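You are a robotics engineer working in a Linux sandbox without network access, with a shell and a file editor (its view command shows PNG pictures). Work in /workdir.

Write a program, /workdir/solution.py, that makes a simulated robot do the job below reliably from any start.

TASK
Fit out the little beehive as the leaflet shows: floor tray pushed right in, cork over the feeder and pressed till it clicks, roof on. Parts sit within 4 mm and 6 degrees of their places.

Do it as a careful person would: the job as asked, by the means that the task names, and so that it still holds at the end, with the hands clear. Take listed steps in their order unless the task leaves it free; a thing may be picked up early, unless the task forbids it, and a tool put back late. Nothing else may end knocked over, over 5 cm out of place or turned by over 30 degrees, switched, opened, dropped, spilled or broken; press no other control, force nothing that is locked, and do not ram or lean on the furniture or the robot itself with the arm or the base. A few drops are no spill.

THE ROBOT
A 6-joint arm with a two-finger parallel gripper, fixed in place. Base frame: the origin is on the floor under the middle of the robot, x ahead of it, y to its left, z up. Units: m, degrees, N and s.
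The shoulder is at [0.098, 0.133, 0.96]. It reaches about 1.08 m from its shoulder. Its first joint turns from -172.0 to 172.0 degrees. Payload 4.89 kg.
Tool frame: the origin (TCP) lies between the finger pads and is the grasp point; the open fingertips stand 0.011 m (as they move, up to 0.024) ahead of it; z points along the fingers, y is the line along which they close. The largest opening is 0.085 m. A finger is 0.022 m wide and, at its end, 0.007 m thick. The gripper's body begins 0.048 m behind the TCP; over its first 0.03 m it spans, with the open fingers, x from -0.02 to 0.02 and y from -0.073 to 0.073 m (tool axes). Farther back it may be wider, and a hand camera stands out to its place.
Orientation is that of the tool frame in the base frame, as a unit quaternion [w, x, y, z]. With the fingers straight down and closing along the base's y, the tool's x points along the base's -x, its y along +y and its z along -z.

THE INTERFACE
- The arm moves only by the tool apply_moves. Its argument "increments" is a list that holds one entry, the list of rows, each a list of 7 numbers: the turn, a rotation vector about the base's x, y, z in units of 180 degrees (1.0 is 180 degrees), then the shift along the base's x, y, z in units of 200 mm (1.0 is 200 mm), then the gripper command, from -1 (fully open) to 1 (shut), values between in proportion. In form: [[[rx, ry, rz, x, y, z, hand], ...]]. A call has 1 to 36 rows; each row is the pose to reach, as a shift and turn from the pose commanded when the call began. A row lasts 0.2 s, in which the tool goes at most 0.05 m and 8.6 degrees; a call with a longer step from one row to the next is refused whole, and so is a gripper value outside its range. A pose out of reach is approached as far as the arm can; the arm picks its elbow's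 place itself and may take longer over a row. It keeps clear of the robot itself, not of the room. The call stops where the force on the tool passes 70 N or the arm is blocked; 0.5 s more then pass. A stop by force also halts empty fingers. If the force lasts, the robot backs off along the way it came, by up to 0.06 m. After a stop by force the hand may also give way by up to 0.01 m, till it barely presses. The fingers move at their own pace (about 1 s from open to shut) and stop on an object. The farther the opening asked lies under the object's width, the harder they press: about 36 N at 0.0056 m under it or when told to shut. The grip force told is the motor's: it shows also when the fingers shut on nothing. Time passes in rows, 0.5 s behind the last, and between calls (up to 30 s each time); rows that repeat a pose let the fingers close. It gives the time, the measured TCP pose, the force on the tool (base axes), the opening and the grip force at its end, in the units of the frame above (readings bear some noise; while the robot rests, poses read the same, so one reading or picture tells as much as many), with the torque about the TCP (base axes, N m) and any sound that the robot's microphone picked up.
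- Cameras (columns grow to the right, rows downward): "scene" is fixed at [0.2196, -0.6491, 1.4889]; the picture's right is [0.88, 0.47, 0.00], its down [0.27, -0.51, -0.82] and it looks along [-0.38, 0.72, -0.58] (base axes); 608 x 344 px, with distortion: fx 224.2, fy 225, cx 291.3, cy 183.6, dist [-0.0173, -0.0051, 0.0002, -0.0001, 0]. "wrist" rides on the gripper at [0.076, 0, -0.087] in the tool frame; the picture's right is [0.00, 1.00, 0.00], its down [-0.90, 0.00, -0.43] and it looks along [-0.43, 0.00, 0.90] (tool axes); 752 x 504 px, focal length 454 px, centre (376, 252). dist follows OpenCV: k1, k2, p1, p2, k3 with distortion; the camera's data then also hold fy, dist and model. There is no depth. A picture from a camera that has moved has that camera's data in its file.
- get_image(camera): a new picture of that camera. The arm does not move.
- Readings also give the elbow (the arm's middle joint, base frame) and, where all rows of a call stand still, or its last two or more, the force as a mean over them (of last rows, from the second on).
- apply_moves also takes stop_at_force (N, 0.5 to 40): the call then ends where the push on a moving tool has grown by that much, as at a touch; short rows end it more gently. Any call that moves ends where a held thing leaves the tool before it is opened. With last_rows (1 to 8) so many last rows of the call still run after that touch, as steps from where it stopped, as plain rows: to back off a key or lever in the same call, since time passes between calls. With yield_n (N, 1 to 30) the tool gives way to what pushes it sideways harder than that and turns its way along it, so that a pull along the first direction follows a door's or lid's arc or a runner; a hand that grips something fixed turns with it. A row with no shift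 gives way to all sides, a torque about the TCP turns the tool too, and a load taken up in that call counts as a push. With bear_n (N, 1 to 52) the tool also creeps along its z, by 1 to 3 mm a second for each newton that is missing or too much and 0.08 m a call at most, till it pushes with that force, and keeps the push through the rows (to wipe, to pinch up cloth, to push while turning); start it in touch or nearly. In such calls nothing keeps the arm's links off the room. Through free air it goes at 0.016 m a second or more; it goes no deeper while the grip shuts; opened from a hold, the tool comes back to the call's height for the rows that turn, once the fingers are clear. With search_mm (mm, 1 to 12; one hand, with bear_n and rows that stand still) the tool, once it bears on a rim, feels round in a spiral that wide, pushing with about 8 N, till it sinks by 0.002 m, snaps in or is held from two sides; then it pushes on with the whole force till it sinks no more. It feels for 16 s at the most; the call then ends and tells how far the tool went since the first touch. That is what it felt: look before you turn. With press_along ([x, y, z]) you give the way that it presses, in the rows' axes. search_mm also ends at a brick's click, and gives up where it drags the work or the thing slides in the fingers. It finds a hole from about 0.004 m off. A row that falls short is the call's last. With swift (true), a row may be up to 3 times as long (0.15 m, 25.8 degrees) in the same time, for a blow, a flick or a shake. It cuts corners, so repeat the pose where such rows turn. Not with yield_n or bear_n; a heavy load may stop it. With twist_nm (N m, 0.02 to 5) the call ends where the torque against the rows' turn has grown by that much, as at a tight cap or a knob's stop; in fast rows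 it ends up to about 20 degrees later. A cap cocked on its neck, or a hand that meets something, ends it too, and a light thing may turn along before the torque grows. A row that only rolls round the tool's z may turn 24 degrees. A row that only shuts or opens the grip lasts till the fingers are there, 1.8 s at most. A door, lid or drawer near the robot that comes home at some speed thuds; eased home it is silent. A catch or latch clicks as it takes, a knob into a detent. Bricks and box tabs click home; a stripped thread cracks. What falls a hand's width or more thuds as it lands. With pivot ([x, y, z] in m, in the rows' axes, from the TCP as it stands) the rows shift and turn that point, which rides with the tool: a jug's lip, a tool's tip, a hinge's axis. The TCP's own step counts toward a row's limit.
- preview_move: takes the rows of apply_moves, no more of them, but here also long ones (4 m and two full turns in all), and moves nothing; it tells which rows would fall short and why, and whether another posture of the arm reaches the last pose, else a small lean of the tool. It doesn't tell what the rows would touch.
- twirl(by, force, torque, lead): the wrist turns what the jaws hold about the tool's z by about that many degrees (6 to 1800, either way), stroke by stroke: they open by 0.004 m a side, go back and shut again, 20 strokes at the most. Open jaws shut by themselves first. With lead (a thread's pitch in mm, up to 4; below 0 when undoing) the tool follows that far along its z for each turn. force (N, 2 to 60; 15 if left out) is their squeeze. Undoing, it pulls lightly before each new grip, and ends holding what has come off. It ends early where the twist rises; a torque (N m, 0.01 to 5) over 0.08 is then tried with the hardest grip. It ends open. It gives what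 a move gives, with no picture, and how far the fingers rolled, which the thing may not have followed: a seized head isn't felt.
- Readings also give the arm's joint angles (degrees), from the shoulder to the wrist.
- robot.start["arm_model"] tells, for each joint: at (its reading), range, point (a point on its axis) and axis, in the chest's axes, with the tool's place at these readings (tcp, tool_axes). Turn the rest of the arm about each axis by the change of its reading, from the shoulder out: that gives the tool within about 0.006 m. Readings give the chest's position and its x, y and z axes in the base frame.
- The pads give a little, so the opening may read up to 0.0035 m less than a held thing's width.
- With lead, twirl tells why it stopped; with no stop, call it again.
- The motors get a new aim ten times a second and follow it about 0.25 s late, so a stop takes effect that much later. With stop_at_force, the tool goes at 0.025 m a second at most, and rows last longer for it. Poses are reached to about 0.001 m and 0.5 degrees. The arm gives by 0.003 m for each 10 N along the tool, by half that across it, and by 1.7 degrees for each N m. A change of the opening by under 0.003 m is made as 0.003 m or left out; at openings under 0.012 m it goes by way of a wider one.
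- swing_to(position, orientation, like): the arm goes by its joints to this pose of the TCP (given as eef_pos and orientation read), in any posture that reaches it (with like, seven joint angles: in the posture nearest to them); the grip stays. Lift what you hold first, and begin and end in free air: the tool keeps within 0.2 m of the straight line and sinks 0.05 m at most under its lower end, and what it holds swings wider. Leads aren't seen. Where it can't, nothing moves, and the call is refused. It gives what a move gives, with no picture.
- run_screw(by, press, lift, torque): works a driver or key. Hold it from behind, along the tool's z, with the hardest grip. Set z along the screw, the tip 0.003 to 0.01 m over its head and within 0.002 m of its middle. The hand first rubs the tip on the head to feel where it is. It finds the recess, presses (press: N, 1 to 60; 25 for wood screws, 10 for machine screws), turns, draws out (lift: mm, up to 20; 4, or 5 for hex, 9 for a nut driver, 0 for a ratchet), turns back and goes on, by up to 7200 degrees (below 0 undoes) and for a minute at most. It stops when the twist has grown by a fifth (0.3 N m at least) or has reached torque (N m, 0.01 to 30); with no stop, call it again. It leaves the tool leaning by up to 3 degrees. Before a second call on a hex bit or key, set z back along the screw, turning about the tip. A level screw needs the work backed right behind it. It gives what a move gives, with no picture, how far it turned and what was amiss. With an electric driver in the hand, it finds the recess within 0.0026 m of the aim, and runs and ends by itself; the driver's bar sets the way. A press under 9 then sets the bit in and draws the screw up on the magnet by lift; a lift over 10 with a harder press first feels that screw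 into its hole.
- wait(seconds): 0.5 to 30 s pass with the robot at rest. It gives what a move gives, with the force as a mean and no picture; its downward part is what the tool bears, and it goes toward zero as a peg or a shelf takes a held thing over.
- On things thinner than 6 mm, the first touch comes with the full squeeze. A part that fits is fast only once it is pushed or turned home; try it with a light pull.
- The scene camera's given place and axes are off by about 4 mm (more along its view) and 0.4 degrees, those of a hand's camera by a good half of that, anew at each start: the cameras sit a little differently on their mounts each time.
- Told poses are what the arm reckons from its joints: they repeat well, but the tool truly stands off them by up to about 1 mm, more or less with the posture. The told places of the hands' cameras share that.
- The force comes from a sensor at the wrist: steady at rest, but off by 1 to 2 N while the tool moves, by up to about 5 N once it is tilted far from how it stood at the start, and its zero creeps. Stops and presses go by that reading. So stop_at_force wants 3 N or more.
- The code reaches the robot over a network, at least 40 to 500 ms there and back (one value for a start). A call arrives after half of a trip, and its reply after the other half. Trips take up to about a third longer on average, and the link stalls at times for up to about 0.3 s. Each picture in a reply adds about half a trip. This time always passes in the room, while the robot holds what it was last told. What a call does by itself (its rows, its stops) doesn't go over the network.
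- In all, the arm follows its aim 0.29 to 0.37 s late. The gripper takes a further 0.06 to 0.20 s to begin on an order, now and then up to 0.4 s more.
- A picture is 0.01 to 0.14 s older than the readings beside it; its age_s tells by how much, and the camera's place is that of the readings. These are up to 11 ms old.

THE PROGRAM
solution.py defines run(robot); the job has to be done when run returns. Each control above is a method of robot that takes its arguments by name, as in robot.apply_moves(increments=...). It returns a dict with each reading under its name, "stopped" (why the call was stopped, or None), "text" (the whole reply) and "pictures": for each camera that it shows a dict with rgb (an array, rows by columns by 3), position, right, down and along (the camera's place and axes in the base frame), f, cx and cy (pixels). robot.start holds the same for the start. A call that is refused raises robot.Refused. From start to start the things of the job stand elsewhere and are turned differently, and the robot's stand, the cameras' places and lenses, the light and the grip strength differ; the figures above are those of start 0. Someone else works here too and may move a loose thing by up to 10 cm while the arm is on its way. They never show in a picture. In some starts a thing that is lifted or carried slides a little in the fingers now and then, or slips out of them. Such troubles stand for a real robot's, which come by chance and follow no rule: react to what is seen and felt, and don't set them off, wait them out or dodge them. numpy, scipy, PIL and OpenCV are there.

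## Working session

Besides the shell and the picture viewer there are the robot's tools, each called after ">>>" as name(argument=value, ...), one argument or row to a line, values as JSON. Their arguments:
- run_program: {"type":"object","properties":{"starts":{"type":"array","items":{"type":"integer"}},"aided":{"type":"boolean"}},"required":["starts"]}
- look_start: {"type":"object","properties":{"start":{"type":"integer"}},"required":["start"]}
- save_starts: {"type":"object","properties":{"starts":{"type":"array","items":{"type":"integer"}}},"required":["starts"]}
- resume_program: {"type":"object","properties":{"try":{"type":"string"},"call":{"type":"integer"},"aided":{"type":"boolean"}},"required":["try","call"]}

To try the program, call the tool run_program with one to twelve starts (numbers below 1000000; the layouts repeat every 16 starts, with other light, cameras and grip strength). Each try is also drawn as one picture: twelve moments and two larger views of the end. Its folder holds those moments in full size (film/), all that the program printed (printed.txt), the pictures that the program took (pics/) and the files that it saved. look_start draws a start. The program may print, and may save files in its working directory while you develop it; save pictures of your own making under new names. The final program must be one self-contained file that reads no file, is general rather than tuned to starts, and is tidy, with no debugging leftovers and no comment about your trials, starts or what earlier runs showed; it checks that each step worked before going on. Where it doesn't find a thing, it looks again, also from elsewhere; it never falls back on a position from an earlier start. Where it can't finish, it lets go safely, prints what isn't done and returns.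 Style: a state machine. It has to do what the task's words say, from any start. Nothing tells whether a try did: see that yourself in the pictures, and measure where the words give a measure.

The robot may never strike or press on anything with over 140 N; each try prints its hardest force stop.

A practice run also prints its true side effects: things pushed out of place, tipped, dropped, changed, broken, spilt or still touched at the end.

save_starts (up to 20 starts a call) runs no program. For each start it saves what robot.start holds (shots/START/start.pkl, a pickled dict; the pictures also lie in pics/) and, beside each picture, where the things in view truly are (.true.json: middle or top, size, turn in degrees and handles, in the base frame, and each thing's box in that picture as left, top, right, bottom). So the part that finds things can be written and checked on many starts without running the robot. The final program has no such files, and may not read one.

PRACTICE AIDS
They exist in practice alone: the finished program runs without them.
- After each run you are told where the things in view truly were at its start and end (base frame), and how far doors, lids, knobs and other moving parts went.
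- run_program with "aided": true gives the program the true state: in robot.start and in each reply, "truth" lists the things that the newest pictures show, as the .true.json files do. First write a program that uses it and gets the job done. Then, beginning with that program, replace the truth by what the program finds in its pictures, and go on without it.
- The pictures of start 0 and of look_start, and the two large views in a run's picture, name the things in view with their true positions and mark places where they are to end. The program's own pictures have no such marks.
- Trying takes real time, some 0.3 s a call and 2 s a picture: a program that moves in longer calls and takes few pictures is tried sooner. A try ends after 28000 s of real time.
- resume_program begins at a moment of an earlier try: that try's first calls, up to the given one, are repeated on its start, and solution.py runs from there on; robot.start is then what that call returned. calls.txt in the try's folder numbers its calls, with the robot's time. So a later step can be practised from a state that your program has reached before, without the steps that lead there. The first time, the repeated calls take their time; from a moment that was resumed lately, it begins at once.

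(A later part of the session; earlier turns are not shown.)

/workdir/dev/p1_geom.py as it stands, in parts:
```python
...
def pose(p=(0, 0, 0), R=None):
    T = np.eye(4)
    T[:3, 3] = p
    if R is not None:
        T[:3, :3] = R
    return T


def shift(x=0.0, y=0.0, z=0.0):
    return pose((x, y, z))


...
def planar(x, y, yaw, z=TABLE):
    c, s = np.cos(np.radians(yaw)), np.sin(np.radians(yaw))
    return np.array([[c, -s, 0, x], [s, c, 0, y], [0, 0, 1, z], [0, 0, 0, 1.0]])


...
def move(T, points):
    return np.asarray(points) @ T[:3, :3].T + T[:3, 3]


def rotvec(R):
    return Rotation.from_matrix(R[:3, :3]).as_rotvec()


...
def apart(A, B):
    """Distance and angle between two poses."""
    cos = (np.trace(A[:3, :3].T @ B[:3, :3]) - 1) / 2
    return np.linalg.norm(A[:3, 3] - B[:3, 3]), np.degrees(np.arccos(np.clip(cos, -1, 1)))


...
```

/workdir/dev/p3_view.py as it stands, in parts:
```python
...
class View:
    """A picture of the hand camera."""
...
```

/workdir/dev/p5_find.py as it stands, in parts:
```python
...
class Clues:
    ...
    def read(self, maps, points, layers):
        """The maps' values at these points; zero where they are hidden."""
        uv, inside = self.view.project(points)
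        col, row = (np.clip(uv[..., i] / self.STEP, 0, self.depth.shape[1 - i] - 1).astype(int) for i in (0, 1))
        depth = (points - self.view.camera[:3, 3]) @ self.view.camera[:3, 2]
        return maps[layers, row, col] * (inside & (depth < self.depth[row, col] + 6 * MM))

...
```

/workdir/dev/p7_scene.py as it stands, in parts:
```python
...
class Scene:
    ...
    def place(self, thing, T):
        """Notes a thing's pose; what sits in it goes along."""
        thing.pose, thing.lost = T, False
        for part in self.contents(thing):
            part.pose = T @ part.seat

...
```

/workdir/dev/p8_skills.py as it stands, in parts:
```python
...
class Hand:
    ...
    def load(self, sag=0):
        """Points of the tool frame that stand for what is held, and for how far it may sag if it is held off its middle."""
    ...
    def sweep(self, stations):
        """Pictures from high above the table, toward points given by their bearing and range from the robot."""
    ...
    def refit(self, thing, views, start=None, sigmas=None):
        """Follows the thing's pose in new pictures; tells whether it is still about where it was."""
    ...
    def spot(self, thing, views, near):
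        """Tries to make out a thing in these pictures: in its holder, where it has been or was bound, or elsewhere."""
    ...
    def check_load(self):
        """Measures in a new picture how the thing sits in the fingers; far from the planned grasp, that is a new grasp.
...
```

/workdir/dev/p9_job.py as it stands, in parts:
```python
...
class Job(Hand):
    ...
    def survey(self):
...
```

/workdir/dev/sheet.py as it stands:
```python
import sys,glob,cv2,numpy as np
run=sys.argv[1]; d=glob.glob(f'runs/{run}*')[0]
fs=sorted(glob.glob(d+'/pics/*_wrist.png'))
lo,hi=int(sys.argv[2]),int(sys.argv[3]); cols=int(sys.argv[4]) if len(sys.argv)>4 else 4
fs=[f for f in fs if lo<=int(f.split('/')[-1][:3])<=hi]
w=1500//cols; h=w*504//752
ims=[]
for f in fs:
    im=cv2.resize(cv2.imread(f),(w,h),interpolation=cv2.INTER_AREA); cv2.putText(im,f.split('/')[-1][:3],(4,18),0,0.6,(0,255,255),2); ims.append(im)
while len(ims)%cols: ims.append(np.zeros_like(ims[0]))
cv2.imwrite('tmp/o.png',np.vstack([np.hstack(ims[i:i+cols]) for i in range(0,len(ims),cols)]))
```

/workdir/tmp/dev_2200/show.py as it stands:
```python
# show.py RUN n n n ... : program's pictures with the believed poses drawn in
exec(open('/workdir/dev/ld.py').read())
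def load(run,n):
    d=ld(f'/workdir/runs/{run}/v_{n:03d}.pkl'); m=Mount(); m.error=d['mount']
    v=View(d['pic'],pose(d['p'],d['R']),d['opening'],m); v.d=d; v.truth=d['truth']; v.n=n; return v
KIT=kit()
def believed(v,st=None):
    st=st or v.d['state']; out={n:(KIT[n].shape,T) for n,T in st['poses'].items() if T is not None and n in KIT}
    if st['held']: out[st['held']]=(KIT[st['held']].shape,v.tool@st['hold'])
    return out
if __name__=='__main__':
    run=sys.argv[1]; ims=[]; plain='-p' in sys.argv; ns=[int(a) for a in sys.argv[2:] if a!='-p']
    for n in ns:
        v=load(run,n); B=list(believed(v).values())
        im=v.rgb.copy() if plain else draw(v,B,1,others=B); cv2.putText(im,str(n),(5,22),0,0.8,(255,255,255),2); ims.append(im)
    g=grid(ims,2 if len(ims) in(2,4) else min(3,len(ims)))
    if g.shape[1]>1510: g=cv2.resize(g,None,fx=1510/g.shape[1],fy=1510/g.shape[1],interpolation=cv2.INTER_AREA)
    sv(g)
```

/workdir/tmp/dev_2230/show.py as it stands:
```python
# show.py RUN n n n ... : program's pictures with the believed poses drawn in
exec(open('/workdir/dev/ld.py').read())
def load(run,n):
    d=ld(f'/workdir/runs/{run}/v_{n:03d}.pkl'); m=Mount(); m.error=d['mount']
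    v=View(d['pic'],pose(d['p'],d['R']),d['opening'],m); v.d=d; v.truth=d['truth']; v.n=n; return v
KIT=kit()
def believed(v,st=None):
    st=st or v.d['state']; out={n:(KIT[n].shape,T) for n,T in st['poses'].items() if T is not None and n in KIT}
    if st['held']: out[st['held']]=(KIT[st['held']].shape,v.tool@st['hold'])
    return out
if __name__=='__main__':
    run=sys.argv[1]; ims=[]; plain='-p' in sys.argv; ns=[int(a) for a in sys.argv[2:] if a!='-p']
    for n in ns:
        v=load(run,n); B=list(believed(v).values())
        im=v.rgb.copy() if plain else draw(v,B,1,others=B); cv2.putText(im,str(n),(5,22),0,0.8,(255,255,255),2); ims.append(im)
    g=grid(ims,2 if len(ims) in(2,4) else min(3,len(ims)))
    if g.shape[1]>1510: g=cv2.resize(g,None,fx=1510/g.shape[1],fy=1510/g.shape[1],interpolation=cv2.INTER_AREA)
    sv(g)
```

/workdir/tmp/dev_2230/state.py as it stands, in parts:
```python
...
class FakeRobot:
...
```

```bash
cd /workdir; cat dev/p4_arm.py; sed -n 172,279p dev/p7_scene.py
```

```text
# ---------------------------------------------------------------- the arm

class Kinematics:
    """The arm's joints for tool poses and back, in the elbow-up posture. Angles are in degrees."""

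    UPPER, FORE, SIDE, WRIST, HAND = 0.425, 0.392, 0.134, 0.1, 0.242
    BULK = np.array([(0, 0, -125, 45), (82, 0, -100, 14), (0, -45, -55, 42), (0, 45, -55, 42), (0, 0, 5, 50)]) * MM
    LEAN_BACK = ((20, 27, 37, 53, 68, 85, 102, 124), (-64, -21, -17, -14, -14, -9, -2, 8))

    def __init__(self, start):
        model = start["arm_model"]
        self.shoulder = np.array(start["chest position"]) + model["point"][0]
        limits = np.delete(np.array(model["range"], float), 2, axis=0)
        self.low = np.maximum(limits[:, 0], [-124, -64, 2, -64, 14, -180])
        self.high = np.minimum(limits[:, 1], [124, 112, 156, 219, 166, 180])
        self.spare, self.barred = np.array([4, 4, 11, 4, 4, 4]), []

    def joints(self, poses, at_ease=False):
        """Joint angles for a stack of poses; NaN where one is out of reach or, if asked, close to being so."""
        poses = np.asarray(poses).reshape(-1, 4, 4)
        ahead, across = poses[:, :3, 2], poses[:, :3, 0]
        w = poses[:, :3, 3] - self.HAND * ahead - self.shoulder
        with np.errstate(invalid="ignore"):
            base = np.arctan2(w[:, 1], w[:, 0]) - np.arcsin(self.SIDE / np.hypot(w[:, 0], w[:, 1]))
            out = np.stack([np.cos(base), np.sin(base), 0 * base], 1)
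            swing = np.arccos(np.clip(np.sum(ahead * np.cross(Z, out), 1), -1, 1))
            pitch = np.pi / 2 - np.arctan2(np.sum(ahead * out, 1), -ahead[:, 2])
            offset = out * np.sin(pitch)[:, None] + Z * np.cos(pitch)[:, None]
            r, h = np.sum(w * out, 1) - self.WRIST * np.sin(pitch), w[:, 2] - self.WRIST * np.cos(pitch)
            elbow = np.arccos((r * r + h * h - self.UPPER ** 2 - self.FORE ** 2) / (2 * self.UPPER * self.FORE))
            lift = np.arctan2(r, h) - np.arctan2(self.FORE * np.sin(elbow), self.UPPER + self.FORE * np.cos(elbow))
            roll = np.arctan2(np.sum(np.cross(-offset, across) * ahead, 1), np.sum(-offset * across, 1))
            q = np.degrees(np.stack([base, lift, elbow, lift + elbow + np.pi / 2 - pitch, swing, roll], 1))
            q[~(np.minimum(q - self.low, self.high - q) >= self.spare * at_ease).all(1)] = np.nan
            q[(self.own_gap(q) < 0.012 + 0.01 * at_ease) | (q[:, 1] < np.interp(q[:, 0], *self.LEAN_BACK) + 2 * at_ease)] = np.nan
            for centre, radius in self.barred:
                q[np.linalg.norm(q - centre, axis=1) < radius] = np.nan
        return q

    def bar(self, way, reached):
        """Keeps clear from now on of the postures just beyond the pose at which the robot gave up on this way."""
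        q = self.joints(way)
        gaps = np.nan_to_num(np.linalg.norm(q - self.joints(reached), axis=1), nan=np.inf)
        beyond = [i for i in range(np.argmin(gaps) + 1, len(q)) if 3 < gaps[i] < 30]
        self.barred += [(q[i], 0.8 * gaps[i]) for i in beyond[:3]]

    def own_gap(self, q):
        """How far the hand is from the forearm, the upper arm and the robot's column."""
        knee, fore, first, _, poses = self.links(q)
        centres = self.BULK[:, :3] @ poses[:, :3, :3].transpose(0, 2, 1) + poses[:, None, :3, 3]
        side, shoulder, gaps = first - fore, np.broadcast_to(self.shoulder, knee.shape), []
        for a, b, radius in ((knee, fore, 0.06), (shoulder + side, knee + side, 0.08), (shoulder - Z, shoulder, 0.13)):
            along, offsets = (b - a)[:, None], centres - a[:, None]
            t = np.clip(np.sum(offsets * along, 2) / np.sum(along * along, 2), 0, 1)
            gaps.append(np.linalg.norm(offsets - t[..., None] * along, axis=2) - self.BULK[:, 3] - radius)
        return np.min(gaps, (0, 2))

    def reaches(self, poses, at_ease=True):
        """Whether the arm can pass through these poses one after the other."""
        q = self.joints(poses, at_ease)
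        return not np.isnan(q).any() and (len(q) < 2 or np.abs(np.diff(q, axis=0)).max() < 40)

    def links(self, q):
        """Elbow, end of the forearm, the two wrist points and the tool's poses for a stack of joint angles."""
        base, lift, elbow, bend, swing, roll = np.radians(np.atleast_2d(q)).T
        out = np.stack([np.cos(base), np.sin(base), 0 * base], 1)
        side = np.cross(Z, out)

        def leaning(angle):
            return out * np.sin(angle)[:, None] + Z * np.cos(angle)[:, None]

        pitch = lift + elbow + np.pi / 2 - bend
        knee = self.shoulder + self.UPPER * leaning(lift)
        fore = knee + self.FORE * leaning(lift + elbow)
        first = fore + self.SIDE * side
        second = first + self.WRIST * leaning(pitch)
        ahead = leaning(pitch + np.pi / 2) * np.sin(swing)[:, None] + side * np.cos(swing)[:, None]
        across = -leaning(pitch) * np.cos(roll)[:, None] - np.cross(ahead, leaning(pitch)) * np.sin(roll)[:, None]
        poses = np.tile(np.eye(4), (len(base), 1, 1))
        poses[:, :3] = np.stack([across, np.cross(ahead, across), ahead, second + self.HAND * ahead], 2)
        return knee, fore, first, second, poses

    def spheres(self, q):
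        """Spheres (x, y, z, radius) along the forearm and the wrist, for a stack of joint angles."""
        knee, fore, first, second, _ = self.links(q)
        runs = ((knee, fore, (0.3, 0.45, 0.6, 0.72, 0.84, 0.94)), (fore, first, (-0.1, 0.25, 0.6, 0.95)),
                (first, second, (0.3, 0.65, 1.05)))
        centres = np.stack([a + (b - a) * t for a, b, ts in runs for t in ts], 1)
        return np.concatenate([centres, np.full(centres.shape[:2] + (1,), 0.046)], 2)


def straight(A, B, step=0.012, degrees=5.0):
    """Poses along the straight way from A to B, both included."""
    distance, angle = apart(A, B)
    return [blend(A, B, t) for t in np.linspace(0, 1, 2 + int(max(distance / step, angle / degrees)))]


def pointing(heading, lean=0.0, roll=0.0):
    """A tool pose that points down, leaning toward the heading; without roll, the camera stands behind it."""
    return turn(Z, heading) @ turn(Y, 180 - lean) @ turn(Z, roll)


def viewing(target, distance, heading, pitch):
    """The tool pose from which the camera sees the target along this heading and pitch."""
    camera = shift(*target) @ turn(Z, heading) @ turn(Y, 90 + pitch) @ turn(Z, 90) @ shift(z=-distance)
    u, _, vt = np.linalg.svd(CAMERA[:3, :3])
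    return camera @ inv(pose(CAMERA[:3, 3], u @ vt))


class Arm:
    """Moves the robot. It keeps the latest readings, and the pose last commanded as its aim."""

    def __init__(self, robot):
        self.robot, self.mount = robot, Mount()
        self.kinematics = Kinematics(robot.start)
        self.grip, self.clicked, self.random = -1.0, False, np.random.default_rng(0)
        self.read(robot.start)
        self.aim = self.tool

    def read(self, reply):
        self.reply = reply
        w, *xyz = reply["orientation"]
        self.tool = pose(reply["eef_pos"], Rotation.from_quat([*xyz, w]).as_matrix())
        self.opening = float(np.clip(reply["opening"], 0, WIDEST + MM))
        self.clicked |= any(sound in str(reply.get("heard")) for sound in ("snap", "click"))
        self.force = np.array(reply.get("mean force", reply["force"]), float)
        return reply

    def run(self, poses, **options):
        """Goes through the poses, one a row; tells why it was stopped, or None."""
        for first in range(0, len(poses), 36):
            part = poses[first:first + 36]
            rows = [[*(rotvec(T[:3, :3] @ self.aim[:3, :3].T) / np.pi), *((T[:3, 3] - self.aim[:3, 3]) / 0.2), self.grip]
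                    for T in part]
            stopped = self.read(self.robot.apply_moves(increments=[np.array(rows, float).tolist()], **options))["stopped"]
            if stopped:
                passed = [T for a, b in zip([self.aim] + part, part) for T in straight(a, b, 0.2 * MM, 1)]
                nearest = min(passed, key=lambda T: np.dot(apart(T, self.tool), (1, MM)))
                self.aim = nearest if "row's line" in stopped else self.tool
                return stopped
            if "out of reach" in self.reply["text"]:
                self.kinematics.bar([self.aim] + part, self.tool)
                self.aim = self.tool
                return "out of reach"
            self.aim = part[-1]
        return None

    def follow(self, way, speed=0.2, spin=38.0, **options):
        """Goes along a way of poses at about this speed (m/s and degrees/s), easing in and out if it is fast."""
        way, fast = [self.aim] + list(way), speed > 0.05
        costs = [max(d / speed, a / spin) + 1e-9 for d, a in map(apart, way, way[1:])]
        times = np.r_[0, np.cumsum(costs)]
        pace = np.ones(int(np.ceil(times[-1] / 0.2)) + fast)
        pace[[0, -1]] = 0.5 if fast else 1
        poses = []
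        for t in np.cumsum(pace) / pace.sum() * times[-1]:
            i = min(np.searchsorted(times, t, "right") - 1, len(costs) - 1)
            poses.append(blend(way[i], way[i + 1], (t - times[i]) / costs[i]))
        stopped = self.run(poses + poses[-1:] * fast, **options)
        if fast and not stopped:
            self.aim = blend(self.aim, self.tool, 0.4)
        return stopped

    def settle(self, target, points, tolerance, weights=(1, 1, 0.3)):
        """Comes to a pose in free air anew until these points of the tool frame stand within the tolerance.

        The arm leaves out small corrections, but each fresh approach ends a little differently.
        """
        for tries in range(12):
            error = move(self.tool, points) - move(target, points)
            if np.linalg.norm(error * weights, axis=1).max() < tolerance * (1 + 0.07 * tries):
                break
            self.aim = blend(self.aim, self.tool, 1 / (tries + 2))
            signs = self.random.choice((-1, 1), 5)
            aside = pose(target[:3, 3] + np.r_[signs[:2], 1] * 1.3 * MM, (turn(signs[2:], 0.9) @ target)[:3, :3])
            self.run([aside, target, target])
        note("settle", tries, np.abs(error).max(0) * 1000)
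        self.aim = target

    def open_to(self, opening):
        grip, self.grip = self.grip, float(np.clip(1 - 2 * opening / WIDEST, -1, 1))
        if grip != self.grip:
            self.run([self.aim])

    def picture(self):
        return View(self.robot.get_image(camera="wrist")["pictures"]["wrist"], self.tool, self.opening, self.mount)
            gap[near] = np.minimum(gap[near], depth)
        return (gap - radii).reshape(points.shape[:-1])

    def fallen(self, thing, T):
        """Where a thing comes to stand if it sinks straight down from the pose T."""
        falls = np.arange(0, 0.5, 0.004)
        gaps = self.gaps(move(T, thing.shape.cage) - falls[:, None, None] * Z, self.bodies(thing)).min(1)
        return shift(z=-falls[np.argmax(gaps < 0.001)]) @ T

    def free_cells(self, step, bodies, radius):
        """Points of the table within easy reach that have so much room round them, and their room."""
        cells = self.cells(step, self.kinematics.shoulder, 0.85)
        points = np.c_[cells, np.full(len(cells), TABLE + 0.003)]
        room = np.minimum(self.gaps(points, bodies, table=False), self.table.margin(points) - 0.02)
        return points[room > radius], room[room > radius]

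    def is_free(self, shape, T, bodies):
        """Whether a thing at T would stand well on the table and clear of these bodies."""
        foot = move(T, shape.cage) * (1, 1, 0) + (0, 0, TABLE + 0.003)
        return self.table.margin(foot).min() > 0.03 and self.gaps(np.vstack([foot, foot + 0.03 * Z]), bodies, table=False).min() > 0.015

    def clearances(self, poses, opening, bodies, load=None):
        """For each tool pose, the room of the fingers, the rest of the arm, and a load (points in the tool frame)."""
        hand, arm = hand_spheres(opening), self.kinematics.spheres(np.nan_to_num(self.kinematics.joints(poses)))
        carried = np.zeros((0, 3)) if load is None else load
        points = np.vstack([hand[:, :3], carried]) @ poses[:, :3, :3].transpose(0, 2, 1) + poses[:, None, :3, 3]
        radii = np.r_[arm[0, :, 3], hand[:, 3], np.zeros(len(carried))]
        gap = self.gaps(np.concatenate([arm[..., :3], points], 1), bodies, radii=radii)
        parts = np.split(gap, np.cumsum([arm.shape[1], FINGER_SPHERES, len(hand) - FINGER_SPHERES]), axis=1)
        links, fingers, palm, rest = (part.min(1, initial=1.0) for part in parts)
        return np.stack([fingers, np.minimum(palm, links), rest], 1)

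    def room(self, poses, opening, bodies, load=None):
        """The least of these clearances along a way; below zero if the arm can't follow it at ease."""
        poses = np.asarray(poses).reshape(-1, 4, 4)
        return self.clearances(poses, opening, bodies, load).min(0) if self.kinematics.reaches(poses) else np.full(3, -1.0)

    def drawn_in(self, poses, at_ease):
        """The poses, each drawn toward the middle of the arm's range until it is within reach; as they are if that doesn't help."""
        drawn, out = np.array(poses), np.arange(len(poses))
        inward = (self.kinematics.shoulder - drawn[:, :3, 3]) * (1, 1, 0)
        reach = np.linalg.norm(inward, axis=1, keepdims=True)
        inward *= np.sign(reach - 0.55) / reach
        for _ in range(30):
            out = out[np.isnan(self.kinematics.joints(drawn[out], at_ease)[:, 0])]
            drawn[out, :3, 3] += 0.01 * inward[out]
        drawn[out] = np.array(poses)[out]
        return drawn

    def raised(self, T, level):
        """The pose raised to a level, as straight as the arm's reach allows."""
        return self.drawn_in(self.drawn_in([shift(z=max(level - T[2, 3], 0)) @ T], True), False)[0]

    def tracks(self, start, end, count):
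        """Ways from start to end, without regard to their height: the arm's own arc, and ones that bend away from it."""
        ends, random = self.kinematics.joints([start, end]), np.random.default_rng(0)
        s = np.linspace(0, 1, 10 + int(max(np.abs(ends[1] - ends[0]) * (0.5, 0.45, 0.3, 0.2, 0.2, 0.12))))[:, None]
        even, tracks = ends[0] + s * (ends[1] - ends[0]), []
        for wide in np.linspace(0, 0.25, count):
            early = random.uniform(0, 0.6) * (wide > 0)
            turning = ends[0] + np.clip((s - early) / (0.4 if wide else 1), 0, 1) * (ends[1] - ends[0])
            track = self.kinematics.links(np.c_[even[:, 0], turning[:, 1:]])[-1]
            track[:, :3, 3] = self.kinematics.links(even)[-1][:, :3, 3]
            track[:, :2, 3] += 3 * s * (1 - s) * np.c_[1 - s, s] @ random.normal(size=(2, 2)) * wide
            tracks.append(track)
        return np.array(tracks)

    def route(self, start, end, opening, bodies, load, margin, count):
        """A way of tool poses that keeps a margin from all things, or None; a load stays low and over the table."""
        if np.isnan(self.kinematics.joints([start, end])).any():
            return None
        ends = np.array([start, end])
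        there = np.minimum(self.clearances(ends, opening, bodies, load), margin) - MM

        def free(poses, share):
            away = np.linalg.norm((poses[:, None] - ends)[..., :3, :] * (0.05, 0.05, 0.05, 1), axis=(2, 3))
            wanted = np.minimum((there + 0.3 * share * away[..., None]).min(1), share * margin)
            return (self.clearances(poses, opening, bodies, load) >= wanted).all(1)

        tracks = self.tracks(start, end, count)
        run = np.cumsum(np.linalg.norm(np.diff(tracks, axis=1, prepend=tracks[:, :1])[..., :2, :] * (0.05, 0.05, 0.05, 1), axis=(2, 3)), 1)
        poses = tracks.reshape(-1, 4, 4)
        poses[:, 2, 3] = min(ends[:, 2, 3])
        blocked = np.flatnonzero(~free(poses, 1))
        poses[blocked, 2, 3] += 0.32
        for step in (0.16, 0.08, 0.04, 0.02, 0.01)[:5 * bool(len(blocked))]:
            poses[blocked, 2, 3] -= step * free(shift(z=-step) @ poses[blocked], 1)
        needed = np.c_[np.full(count, start[2, 3]), tracks[..., 2, 3], np.full(count, end[2, 3])]
        needed[:, 1:-1] = np.max([needed[:, 1:-1], np.c_[needed[:, 1], needed[:, 1:-2]], np.c_[needed[:, 2:-1], needed[:, -2]]], 0)
        spans = np.abs(run[..., None] - np.pad(run, ((0, 0), (1, 1)), "edge")[:, None])
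        tracks[..., 2, 3] = (needed[:, None] - (0.3 if load is None else 2.5) * spans).max(2)
        tracks = self.drawn_in(tracks.reshape(-1, 4, 4), False).reshape(tracks.shape)
        ways = np.concatenate([np.tile(start, (count, 1, 1, 1)), tracks, np.tile(end, (count, 1, 1, 1))], 1)
        steps = np.linalg.norm(np.diff(ways, axis=1)[..., :3, :] * (0.07, 0.07, 0.07, 1), axis=(2, 3))
        for way in ways[np.argsort(np.sum(steps * (0.5 + self.hazard(ways[:, 1:], load)), 1))]:
            if self.kinematics.reaches(way, at_ease=False):
                way = np.array([T for a, b in zip(way, way[1:]) for T in straight(a, b)[1:]])
                if self.kinematics.reaches(way, at_ease=False) and free(way, 0.5).all():
                    return way
        return None

    def hazard(self, poses, load):
        """How bad it would be to lose the load at these tool poses: the worse, the higher and the nearer to the table's edge."""
        if load is None:
            return 0.0
        height = np.maximum((poses[..., 2, :3] @ load.T).min(-1) + poses[..., 2, 3] - TABLE, 0)
        margin = self.table.margin((poses @ np.r_[load.mean(0), 1])[..., :3])
        return height / 0.1 + 6 * np.exp(-margin / (0.02 + 0.4 * height))
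```

```bash
cd /workdir; ls runs/044_start151/film runs/044_start151/pics | head -40; sed -n 60,172p dev/p7_scene.py; cat runs/042_start151/pics/178_wrist.json
```

```text
runs/044_start151/film:
00_0s.png
01_19s.png
02_62s.png
03_79s.png
04_98s.png
05_125s.png
06_144s.png
07_179s.png
08_218s.png
09_266s.png
10_317s.png
11_384s.png
            self.things[name].holder, self.things[name].seat = self.things["rack"], at_mm(x, 0, 8)

    def contents(self, holder):
        return [thing for thing in self.things.values() if thing.holder is holder]

    def bodies(self, *but):
        return [thing.body for thing in self.things.values() if thing.pose is not None and thing not in but]

    def place(self, thing, T):
        """Notes a thing's pose; what sits in it goes along."""
        thing.pose, thing.lost = T, False
        for part in self.contents(thing):
            part.pose = T @ part.seat

    def cells(self, step, near=None, within=0.0):
        """Places on the table, all over it or near a point."""
        cells = np.array(list(itertools.product(np.arange(-0.2, 1.4, step), np.arange(-0.7, 1.3, step))))
        reach = np.linalg.norm(cells - self.kinematics.shoulder[:2], axis=1)
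        keep = (reach > 0.25) & (reach < 1.25)
        return cells[keep if near is None else keep & (np.linalg.norm(cells - near[:2], axis=1) < within)]

    def looks(self, thing):
        """The shape and the blot by which a thing is known; the rack is known by what stands in it."""
        if thing.name != "rack":
            return thing.shape, thing.blot
        parts = [[Solid(move(t.seat, s.corners) / MM, s.drawn) for s in t.shape.solids] for t in self.contents(thing)]
        bars = [solids[0] for t, solids in zip(self.contents(thing), parts) if t.shape is FRAME]
        return Shape("wood", sum(parts, RACK.solids), 7), Blot("wood", bars or outline_of(*RACK.solids), 10)

    def seek(self, thing, views, near=None, within=0.2):
        """The thing's pose as these pictures show it, or None."""
        (shape, blot), others = self.looks(thing), self.bodies(thing, *self.contents(thing))
        screens = [(s, at) for s, at in others if s.radius > 0.06]
        shades = [(v, np.where(covered(v, screens), np.nan, likeness(v, blot.colour, self.hue))) for v in views]
        cells = self.cells(1.2 * blot.blur, near, within)
        guesses = [g for rest in thing.rests for g in blot.guesses(shades, rest, cells)]
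        guesses = sorted(guesses, key=lambda g: -g[0])[:12]
        sigmas = (30, 30, 30, 15, 15, 15) if len(thing.rests) > 1 else (50, 50, 1, 0.5, 0.5, 30)
        best, found = 1.0, None
        for contrast, T in guesses:
            if contrast > 0.55 * guesses[0][0]:
                T = fit(views, shape, T, sigmas, others, (8, 6, 4, 3, 3, 2, 2, 1.5))
                merit = 1.5 * edge_match(views, shape, T, others)[0] + blot.contrast(shades, T[None], 4 * MM)[0]
                if merit > best and not any(s.depth(move(inv(at) @ T, shape.middle[None]))[0] < 0 for s, at in others):
                    best, found = merit, T
        if found is None:
            return None
        middle = shift(*move(found, blot.middle))
        turned = fit(views, shape, middle @ turn(Z, 180) @ inv(middle) @ found, sigmas, others)
        return turned if own_edges(views, shape, turned, found, others) > own_edges(views, shape, found, turned, others) + 0.1 else found

    def seek_anyhow(self, thing, views, near, guesses):
        """The thing's pose as these pictures show it, however it lies and on whatever; or None."""
        shape, others, random = thing.shape, self.bodies(thing, *self.contents(thing)), np.random.default_rng(len(views))
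        clues, size = [Clues(v, shape, others, self.table, self.hue) for v in views], shape.radius
        skin, centre = shape.skin[0], shift(*thing.centre)

        def worth(poses, maps, count):
            gaps = self.gaps(skin[:count // 5] @ poses[:, :3, :3].transpose(0, 2, 1) + poses[:, None, :3, 3], others, strange=False)
            support = sum(c.support(m, shape, poses, count) for c, m in zip(clues, maps)) / min(len(views), 4)
            return support - 2 * np.clip(-gaps / 0.01 - 0.3, 0, 1).mean(1) - np.clip(gaps.min(1) / 0.2 - 0.05, 0, 1)

        def fitted(T, keep):
            T = fit(views, shape, T, (6, 6, 6, 8, 8, 8), others, (10, 8, 6, 4, 3, 3, 2, 2, 1.5), centre)
            T, match, count = search(views, shape, T, (3, 3, 3, 3, 3, 3), others, centre, keep)
            afloat = self.gaps(move(T, np.vstack([skin, shape.points])), others, strange=False).min()
            support = worth(T[None], maps, 800)[0]
            return Find(match * count / (count + 40) + support / 2 - np.clip(afloat / 0.03 - 0.08, 0, 0.2), T, match, count, support, afloat)

        def proof(find, most):
            match, count = edge_match(views, shape, find.pose, others, thing.telltales)
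            return ((find.match - 0.1) * find.count / most + (match - 0.2) * count / (count + 30) / 2 + find.support / 3
                    - np.clip(-find.afloat / 0.03 - 0.12, 0, 0.3) - np.clip(find.afloat / 0.03 - 0.08, 0, 0.2))

        cells = self.cells(size / 4, near, 0.25)
        cells = cells[self.table.margin(cells) > 0]
        spots = np.vstack([np.insert(cells, 2, TABLE + h, axis=1) for h in np.arange(0.01, 0.26, size / 4)])
        votes = sum(np.sqrt(np.maximum(c.read(c.blurred(size / 4).max(0)[None] + 0.2, spots, 0), 0)) for c in clues)
        starts, maps = [], [c.blurred(size / 10) for c in clues]
        for _ in range(8):
            spot = spots[votes.argmax()]
            votes[np.linalg.norm(spots - spot, axis=1) < 0.7 * size] = 0
            poses = shift(*spot) @ jitters(random, 2500, size / 3, None) @ inv(centre)
            starts += list(poses[np.argsort(-worth(poses, maps, 100))[:10]])
        poses = np.array(starts)
        for keep, scale in zip(np.geomspace(80, 12, 14), np.geomspace(0.3, 0.025, 14)):
            tries = poses[:, None] @ centre @ jitters(random, 60, size * scale / 2, scale) @ inv(centre)
            maps = [c.blurred(size * scale / 3) for c in clues]
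            scores = np.concatenate([worth(some.reshape(-1, 4, 4), maps, 250) for some in np.array_split(tries, 1 + len(tries) // 12)])
            scores = scores.reshape(len(poses), -1)
            poses = np.array(thing.distinct(tries[np.arange(len(poses)), scores.argmax(1)][np.argsort(-scores.max(1))])[:int(keep)])
        found = sorted((fitted(T, 0) for T in (*poses, *guesses) if T is not None), key=lambda f: -f.merit)
        found += [fitted(T, 4) for T in thing.distinct(f.pose @ flip for f in found[:2] for flip in thing.flips)]
        best = max(found, key=lambda f: f.merit)
        note("anyhow", thing, *best)
        if best.merit < 0.5:
            return None
        rivals = [f for f in found if f.merit > 0.6 * best.merit and apart(f.pose @ centre, best.pose @ centre)[0] < size / 3]
        note("proof", *max(rivals, key=lambda f: proof(f, max(r.count for r in rivals) + 1)))
        return max(rivals, key=lambda f: proof(f, max(r.count for r in rivals) + 1)).pose

    def gaps(self, points, bodies, table=True, radii=0.0, strange=True):
        """How far the points, or spheres round them, are from these bodies, the unknown things and the table."""
        flat, radii = points.reshape(-1, 3), np.broadcast_to(radii, points.shape[:-1]).ravel()
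        gap = np.minimum(flat[:, 2] - TABLE + (not table), self.table.depth(flat) if strange else 1.0)
        for shape, T in bodies:
            near = np.flatnonzero(np.sum((flat - move(T, shape.middle)) ** 2, 1) < (shape.radius + np.minimum(gap, 0.2)) ** 2)
            local = move(inv(T), flat[near])
            depth = np.maximum(shape.low - local, local - shape.high).max(1)
            close = np.flatnonzero(depth < np.minimum(gap[near], radii[near] + 0.03))
            for part in np.array_split(close, 1 + len(close) // 3000):
                depth[part] = shape.depth(local[part])
            gap[near] = np.minimum(gap[near], depth)
{"position": [0.6873, -0.1719, 0.8433], "right": [0.3103, 0.3167, 0.8963], "down": [0.4544, -0.8776, 0.1527], "along": [0.835, 0.36, -0.4163], "f": 454.2, "cx": 376.0, "cy": 252.0, "age_s": 0.041}ls: cannot access 'runs/044_start151/pics': No such file or directory
```

View /workdir/runs/044_start151/film.png

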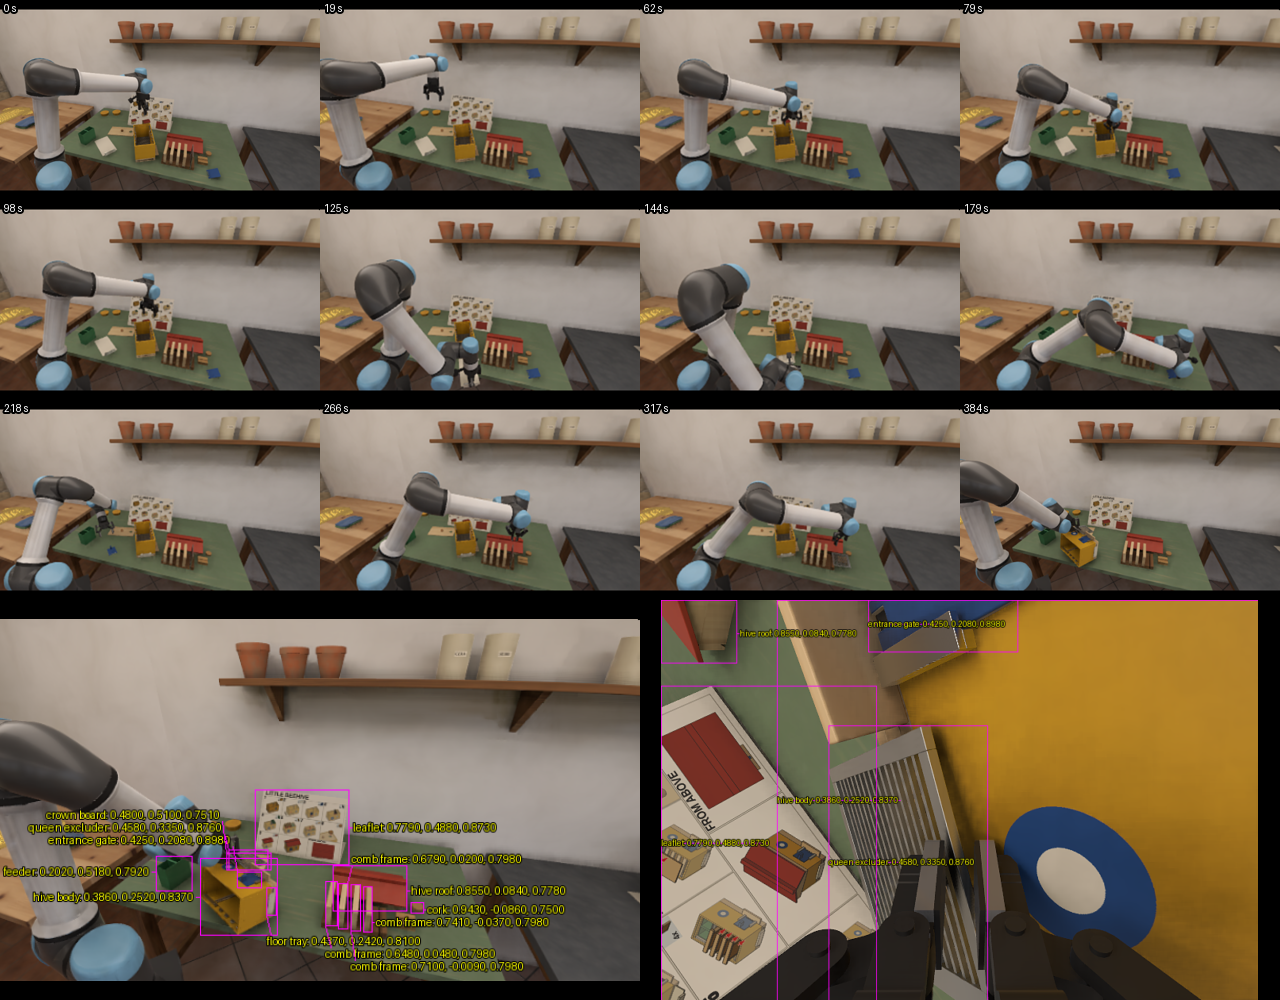

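```bash
cd /workdir; cat dev/ld.py; cat dev/state.py; sed -n 1,60p dev/p3_view.py; python3 dev/sheet.py 042_start157 128 215 6
```

```text
import glob
for _f in sorted(glob.glob('/workdir/dev/p[0-9]_*.py'))+['/workdir/dev/tools.py']: exec(compile(open(_f).read(),_f,'exec'))
def oldviews(run,mount,idx=None):
    V=[]
    for i,f in enumerate(sorted(glob.glob(f'/workdir/runs/{run}/v_*.pkl'))):
        if idx is not None and i not in idx: continue
        d=ld(f); v=View(d['pic'],pose(d['p'],d['R']),d['opening'],mount); v.truth=d['truth']; v.n=i; v.d=d; V.append(v)
    return V
SH={'hive body':HIVE,'floor tray':TRAY,'entrance gate':GATE,'queen excluder':EXCLUDER,'feeder':FEEDER,'comb frame':FRAME,'crown board':BOARD,'hive roof':ROOF,'cork':CORK,'frame holder':RACK,'gate holder':STAND}
def truths(V):
    D={}
    for v in V:
        for t in v.truth or []:
            if t['name'] not in SH: continue
            sh=SH[t['name']]; c=t['centre']; T=planar(c[0],c[1],t['yaw'],c[2])
            if t['name']=='entrance gate': T=T@turn(X,t['tilt'])
            D[t['name'],tuple(c)]=(t['name'],sh,T@shift(*-sh.middle))
    return list(D.values())
# restore(run,n): a Job with the believed state at picture n of a run (offline)
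exec(open('/workdir/dev/show.py').read().split("if __name__")[0])
import time
NS=lambda r:10 if int(r[:3])>21 else 8
def note(*a): pass
class FakeRobot:
    start=ld('/workdir/shots/0/start.pkl')
def restore(r,n):
    J=Job(FakeRobot()); V=oldviews(r,J.arm.mount,range(NS(r))); J.sweep=lambda s:V if s is SURVEY else []; J.view=V[-1]
    v=load(r,n); J.arm.mount.error=v.mount.error; v.mount=J.arm.mount
    st0=load(r,NS(r)).d['state']; J.scene.hue=table_hue(V)
    for k,T in st0['poses'].items(): J.things[k].pose=T
    J.scene.table=TableMap(V,J.scene.hue,J.scene.bodies())
    st=v.d['state']
    for k,T in st['poses'].items(): J.things[k].pose=T
    J.held=J.things[st['held']] if st['held'] else None; J.hold=st['hold']; J.arm.aim=J.arm.tool=v.tool; J.arm.opening=v.opening; J.view=v
    return J


# ---------------------------------------------------------------- pictures and edge fitting

class Mount:
    """How the hand camera truly sits, as a correction to its told place, and how firmly that is known."""

    def __init__(self):
        self.error = np.zeros(6)
        self.firmness = np.diag(1 / spread((3, 3, 3, 0.25, 0.25, 0.25)) ** 2)


class View:
    """A picture of the hand camera."""

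    def __init__(self, picture, tool, opening, mount):
        self.rgb, self.tool, self.opening, self.mount = picture["rgb"], tool, opening, mount
        axes = np.array([picture["right"], picture["down"], picture["along"]], float).T
        u, _, vt = np.linalg.svd(axes)
        self.told = pose(picture["position"], u @ vt)
        self.f = np.array([picture["f"], picture.get("fy", picture["f"])])
        self.centre = np.array([picture["cx"], picture["cy"]]) - 0.5
        self.dist = np.array(picture.get("dist", np.zeros(5)), float)
        self.size = np.array(self.rgb.shape[1::-1])
        self.smooth = cv2.GaussianBlur(np.sqrt(self.rgb.astype(np.float32) + 8) * 16, (0, 0), 0.7)
        self.hand, self.tints = self._hand_mask(), None

    @property
    def camera(self):
        return self.told @ twist(self.mount.error)

    def slopes(self):
        """The blurred picture's gradients: rows, columns, colours, (right, down)."""
        return np.stack(np.gradient(cv2.GaussianBlur(self.smooth, (0, 0), 2.0), axis=(1, 0)), -1)

    def seen_from(self, tool):
        """The same camera with the tool at another pose, to tell what would be in sight from there."""
        view = copy.copy(self)
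        view.told, view.tool = tool @ inv(self.tool) @ self.told, tool
        return view

    def _hand_mask(self):
        mask = np.zeros(self.rgb.shape[:2], np.uint8)
        for corners in finger_outlines(self.opening):
            uv = self.project(move(self.tool, corners))[0]
            cv2.fillConvexPoly(mask, cv2.convexHull(uv.astype(np.int32)), 1)
        return cv2.dilate(mask, np.ones((9, 9), np.uint8)) > 0

    def project(self, points, border=3):
        """Pixels of points in the base frame, and whether they lie in the picture."""
        q = move(inv(self.camera), points)
        xy = q[..., :2] / np.maximum(q[..., 2:], 0.005)
        ahead = q[..., 2] > 0.02
        if self.dist.any():
            k1, k2, p1, p2, k3 = self.dist
            x, y = xy[..., 0], xy[..., 1]
            r = np.minimum(x * x + y * y, 2.0)
            xy = xy * (1 + r * (k1 + r * (k2 + r * k3)))[..., None] + np.stack(
                [2 * p1 * x * y + p2 * (r + 2 * x * x), p1 * (r + 2 * y * y) + 2 * p2 * x * y], -1)
```

View /workdir/tmp/o.png

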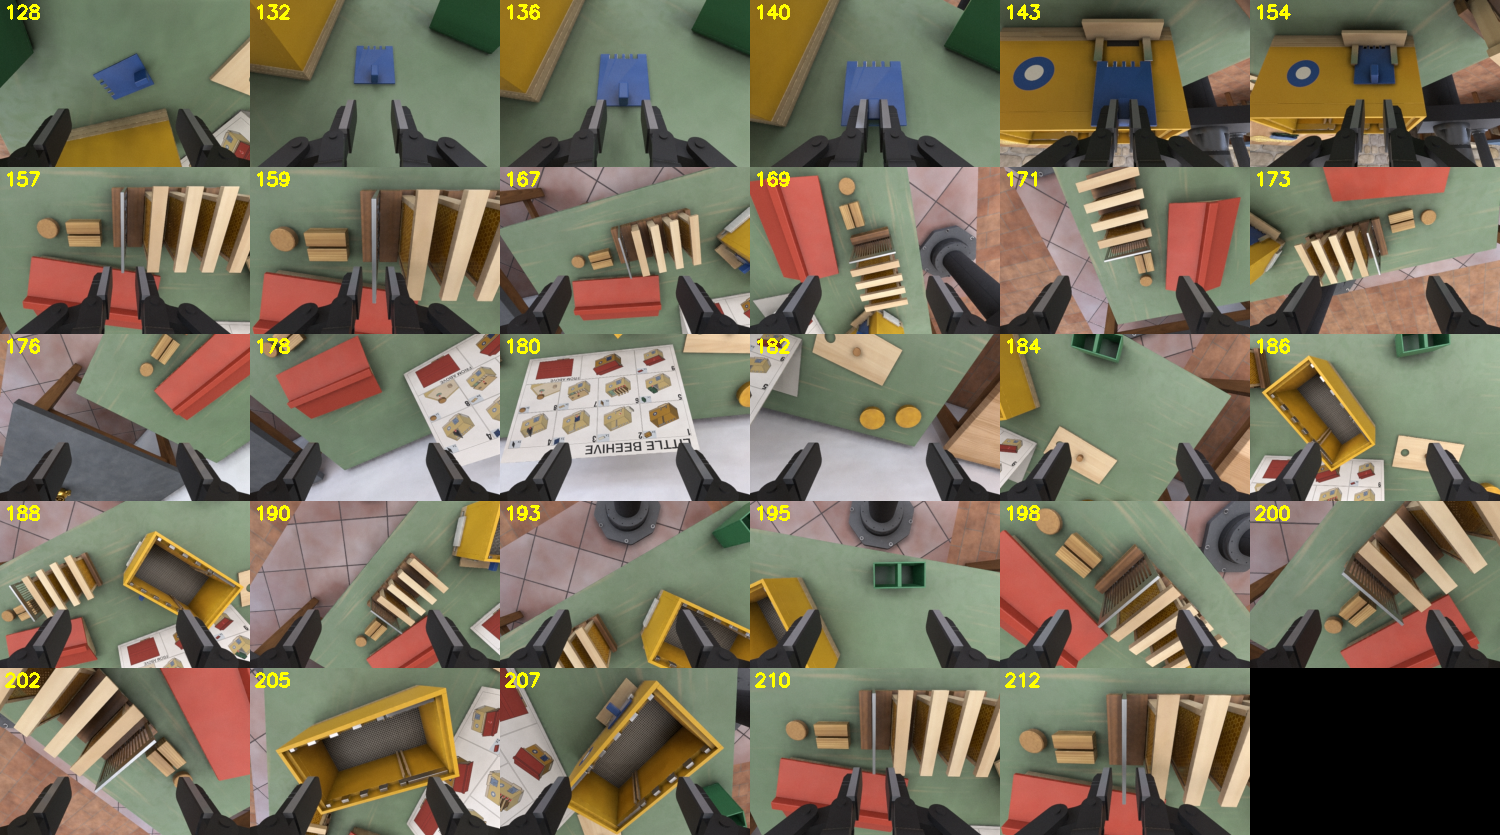

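```bash
cd /workdir; cat > dev/plain.py <<'E'
# Views from the pics/ folder of a try without dev logs
exec(open('/workdir/dev/state.py').read())
import json
def pic(run,n,opening,mount):
    d=glob.glob(f'/workdir/runs/{run}*')[0]; P=json.load(open(f'{d}/pics/{n:03d}_wrist.json')); P['rgb']=cv2.imread(f'{d}/pics/{n:03d}_wrist.png')[...,::-1].copy()
    cam=pose(P['position'],np.array([P['right'],P['down'],P['along']]).T)
    u,_,vt=np.linalg.svd(cam[:3,:3]); cam[:3,:3]=u@vt
    u,_,vt=np.linalg.svd(CAMERA[:3,:3]); C=pose(CAMERA[:3,3],u@vt)
    return View(P,cam@inv(C),opening,mount)
def surveyed(run):
    J=Job(FakeRobot()); d=glob.glob(f'/workdir/runs/{run}*')[0]
    ns=[int(f.split('/')[-1][:3]) for f in sorted(glob.glob(d+'/pics/*_wrist.png'))][1:11]
    V=[pic(run,n,WIDEST,J.arm.mount) for n in ns]; J.sweep=lambda s:V if s is SURVEY else []; J.view=V[-1]
    J.survey(); return J
E
cat > tmp/k1.py <<'E'
exec(open('/workdir/dev/plain.py').read())
def note(*a): print(*[x.name if isinstance(x,Thing) else (np.round(x[:3,3]*1000,1),np.round(np.degrees(rotvec(x)),1)) if isinstance(x,np.ndarray) and x.shape==(4,4) else x for x in a])
r='042_start151'; J=surveyed(r); m=J.arm.mount; E=J.things['excluder']
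J.scene.place(J.hive,planar(0.596,0.234,70)@shift(y=0.015))
V=[pic(r,n,WIDEST,m) for n in (149,151,153,156,159,161,163)]
E.holder=None; E.lost=True
print(J.spot(E,V,E.middle)); note('E',E.pose)
v=pic(r,173,0.022,m); J.refit(E,[pic(r,171,0.022,m)]); note('E',E.pose)
pickle.dump((E.pose,m.error),open('tmp/k1.pkl','wb'))
# candidates: grasps whose entry lies 32 mm ahead of picture 173
g=min(E.lays[0].grasps,key=lambda g:apart(E.pose@g.entry,v.tool@shift(z=0.032))[1]+1000*abs(apart(E.pose@g.entry,v.tool)[0]-0.032))
print(apart(E.pose@g.entry,v.tool),apart(g.entry,g.pose),g.cost,g.opening)
J.held,J.grasp=E,g; J.hold=J.taken=inv(g.entry); note('hold',J.hold,move(J.hold,EXCLUDER.middle))
w=pic(r,178,0.0057,m); J.arm.picture=lambda:w; J.arm.tool=J.arm.aim=w.tool
J.check_load(); note('hold',J.hold,move(J.hold,EXCLUDER.middle)); print('middle',move(w.tool@J.hold,EXCLUDER.middle),'truth 0.834 -0.108 0.78', move(inv(w.tool),np.array([0.834,-0.108,0.78])))
E
python3 tmp/k1.py
```

```text
refit hive (array([582.1, 239.7, 740.2]), array([ 0. ,  0. , 69.5])) 0.5523819163765732 570
refit roof (array([854.3,  84. , 739.7]), array([ -0. ,  -0. , -44.3])) 0.6751819705606265 1282
refit rack (array([714.6, -15.2, 739.9]), array([  0. ,   0. , -44.9])) 0.43564410481899263 863
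refit gate (array([ 809.2, -179.9,  733. ]), array([65.2, 31.5, 46.8])) 0.08498111848656476 975
refit gate holder (array([ 851.3, -100.6,  740.3]), array([   0. ,   -0. , -129.5])) 0.16712213599218098 903
refit cork (array([942. , -86.3, 739.9]), array([   0. ,    0. , -131.3])) 0.6303198627010447 317
anyhow excluder 1.7973540402197523 (array([790.7, -72.4, 770. ]), array([ 32.2,  86.2, -29.6])) 0.5662655081956396 1666 2.4887311324278567 -0.0013502385766754645
proof 1.7973540402197523 (array([790.7, -72.4, 770. ]), array([ 32.2,  86.2, -29.6])) 0.5662655081956396 1666 2.4887311324278567 -0.0013502385766754645
True
E (array([790.7, -72.4, 770. ]), array([ 32.2,  86.2, -29.6]))
refit excluder (array([792.4, -74.1, 771.5]), array([ 31.7,  88.1, -29.1])) 0.5842277429374468 316
E (array([792.4, -74.1, 771.5]), array([ 31.7,  88.1, -29.1]))
(np.float64(0.03184985345034808), np.float64(0.9226478966598032)) (np.float64(0.007931834843881116), np.float64(27.999999999999996)) 2.8333333333333335 0.016
hold (array([55.5, 24.2, 61.9]), array([ 48.3, -80.3, -48.3])) [0.     0.0242 0.0619]
hold excluder (array([793.5, -71.7, 797.4]), array([ 31.9,  88.2, -30.7])) 0.25382192994312996 239 (array([1.1, 0.9, 0.1]), array([ 1.8, -0.1, -0.2]))
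slid excluder 0.5740779545719419 200 (array([-6.4, -0.4,  2.5]), array([27.4,  0.2, -2.7]))
slid excluder 0.6647477997639035 196 (array([-13.3,  -0.4,   3.1]), array([27.4, -1.4, -2.3]))
slid excluder 0.6572968197546065 198 (array([-10.9,  -0.4,   3. ]), array([27.4, -2.7, -2. ]))
hold (array([41.8, -0.7, 72.3]), array([ 70.8, -71.6, -67.7])) [-0.0136 -0.0006  0.0696]
middle [ 0.8436 -0.1195  0.77  ] truth 0.834 -0.108 0.78 [0.0015 0.009  0.0679]
```

```bash
cd /workdir
cat > tmp/b1.py <<'E'
exec(open('/workdir/dev/plain.py').read())
def note(*a): pass
out=[]
for s in range(146,158):
    J=surveyed(f'042_start{s}')
    V=J.sweep(SURVEY)
    pickle.dump(({n:t.pose for n,t in J.things.items()},J.scene.hue,J.arm.mount.error),open(f'tmp/sv_{s}.pkl','wb'))
    print(s,flush=True)
E
time python3 tmp/b1.py | tr '\n' ' '; sed -n 1,123p dev/p2_parts.py | grep -n -i -A14 "def hand_spheres\|def tip_ahead"; grep -n "def " dev/p1_geom.py dev/p5_find.py | cut -c1-110
```

```text
146 147 148 149 150 151 152 153 154 155 156 157 70:def tip_ahead(opening):
71-    """How far the fingertips stand ahead of the TCP."""
72-    return 0.011 + np.sqrt(0.0575 ** 2 - (opening / 2 - 0.0055) ** 2) - 0.044
73-
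74-
75-def outer_link(opening):
76-    """The two ends (y, z in mm) of a finger's outer link."""
77-    y = opening / 2 / MM
78-    return np.array([(y + 25.7, tip_ahead(opening) / MM - 51), (55.3 + 0.16 * y, -63.5 - 0.56 * y)])
79-
80-
81-def finger_outlines(opening):
82-    """Corners of convex pieces that cover the fingers, in the tool frame."""
83-    y, z = opening / 2 / MM, tip_ahead(opening) / MM
84-    pad = [(y + d, z + e) for d, e in ((0, 0), (7, -2), (0, -38), (13, -9), (13, -38))]
--
106:def hand_spheres(opening):
107-    """Spheres (x, y, z, radius) that fill the hand and its camera, in the tool frame; the fingers' come first."""
108-    y, z = opening / 2 / MM, tip_ahead(opening) / MM
109-    rows = []
110-    for s in (-1, 1):
111-        rows += [(x, s * (y + 3.7), z - d, 3.7) for x in both(7.5) for d in (3.5, 10, 17, 25, 33)]
112-        rows += [(x, s * (y + out), z - d, r) for x in both(3.5)
113-                 for out, d, r in ((3.7, 3.5, 3.7), (9.5, 10, 3.8), (8.8, 17, 6), (10, 25, 7.5), (12, 33, 8.5))]
114-    for s in (-1, 1):
115-        rows += [(x, s * (y + 10), z - 44, 8) for x in (-11, 0, 11)]
116-        rows += [(x, s * a, e, 8) for x in (-5, 5) for a, e in np.linspace(*outer_link(opening), 4)]
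117-        rows += [(0, s * (y / 2 + 8), -64, 19), (0, s * 26, -90, 24)]
118-    rows += [(0, 0, -68, 20), (0, 0, -95, 33), (0, 0, -125, 39), (0, 0, -160, 42), (0, 0, -195, 42), (0, 0, -260, 43),
119-             (82, 0, -100, 33), (48, 0, -120, 20)]
120-    return np.array(rows) * MM
dev/p1_geom.py:24:def unit(v):
dev/p1_geom.py:28:def pose(p=(0, 0, 0), R=None):
dev/p1_geom.py:36:def shift(x=0.0, y=0.0, z=0.0):
dev/p1_geom.py:40:def at_mm(x, y, z):
dev/p1_geom.py:44:def turn(axis, degrees):
dev/p1_geom.py:48:def planar(x, y, yaw, z=TABLE):
dev/p1_geom.py:53:def planars(places):
dev/p1_geom.py:61:def twist(v):
dev/p1_geom.py:66:def jitters(random, count, metres, radians):
dev/p1_geom.py:75:def inv(T):
dev/p1_geom.py:79:def move(T, points):
dev/p1_geom.py:83:def rotvec(R):
dev/p1_geom.py:87:def resting(shape, T):
dev/p1_geom.py:92:def yaw_of(T):
dev/p1_geom.py:96:def levelled(T):
dev/p1_geom.py:101:def tilt_of(T):
dev/p1_geom.py:105:def wrap(degrees):
dev/p1_geom.py:109:def apart(A, B):
dev/p1_geom.py:115:def blend(A, B, t):
dev/p1_geom.py:125:    def __init__(self, corners, drawn=True):
dev/p1_geom.py:129:    def edge_points(self, spacing):
dev/p1_geom.py:144:def box(xs, ys, zs, drawn=True):
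dev/p1_geom.py:148:def prism(outline, axis, ends, drawn=True):
dev/p1_geom.py:152:def painted(colour, *solids):
dev/p1_geom.py:158:def circle(x, y, radius, n=20):
dev/p1_geom.py:163:def both(half):
dev/p1_geom.py:170:    def __init__(self, solids):
dev/p1_geom.py:179:    def depth(self, points):
dev/p1_geom.py:184:    def hides(self, points, eye):
dev/p1_geom.py:198:    def __init__(self, colour, solids, spacing=5.0, marks=()):
dev/p1_geom.py:211:    def skin(self):
dev/p1_geom.py:223:    def _cage(self):
dev/p5_find.py:13:def hues(rgb):
dev/p5_find.py:18:def table_hue(views):
dev/p5_find.py:25:def likeness(view, colour, table):
dev/p5_find.py:35:def covered(view, things):
dev/p5_find.py:49:    def __init__(self, colour, solids, blur):
dev/p5_find.py:57:    def contrast(self, shades, poses, blur):
dev/p5_find.py:74:    def guesses(self, shades, rest, cells, keep=6):
dev/p5_find.py:86:        def score(batch, blur):
dev/p5_find.py:107:    def __init__(self, view, shape, bodies, table, hue):
dev/p5_find.py:116:        def small(image):
dev/p5_find.py:129:    def draw(self, solid, T, rays, expected):
dev/p5_find.py:140:    def blurred(self, blur):
dev/p5_find.py:145:    def read(self, maps, points, layers):
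dev/p5_find.py:152:    def support(self, maps, shape, poses, count):
real	4m57.371s
user	5m3.029s
sys	0m0.299s
```

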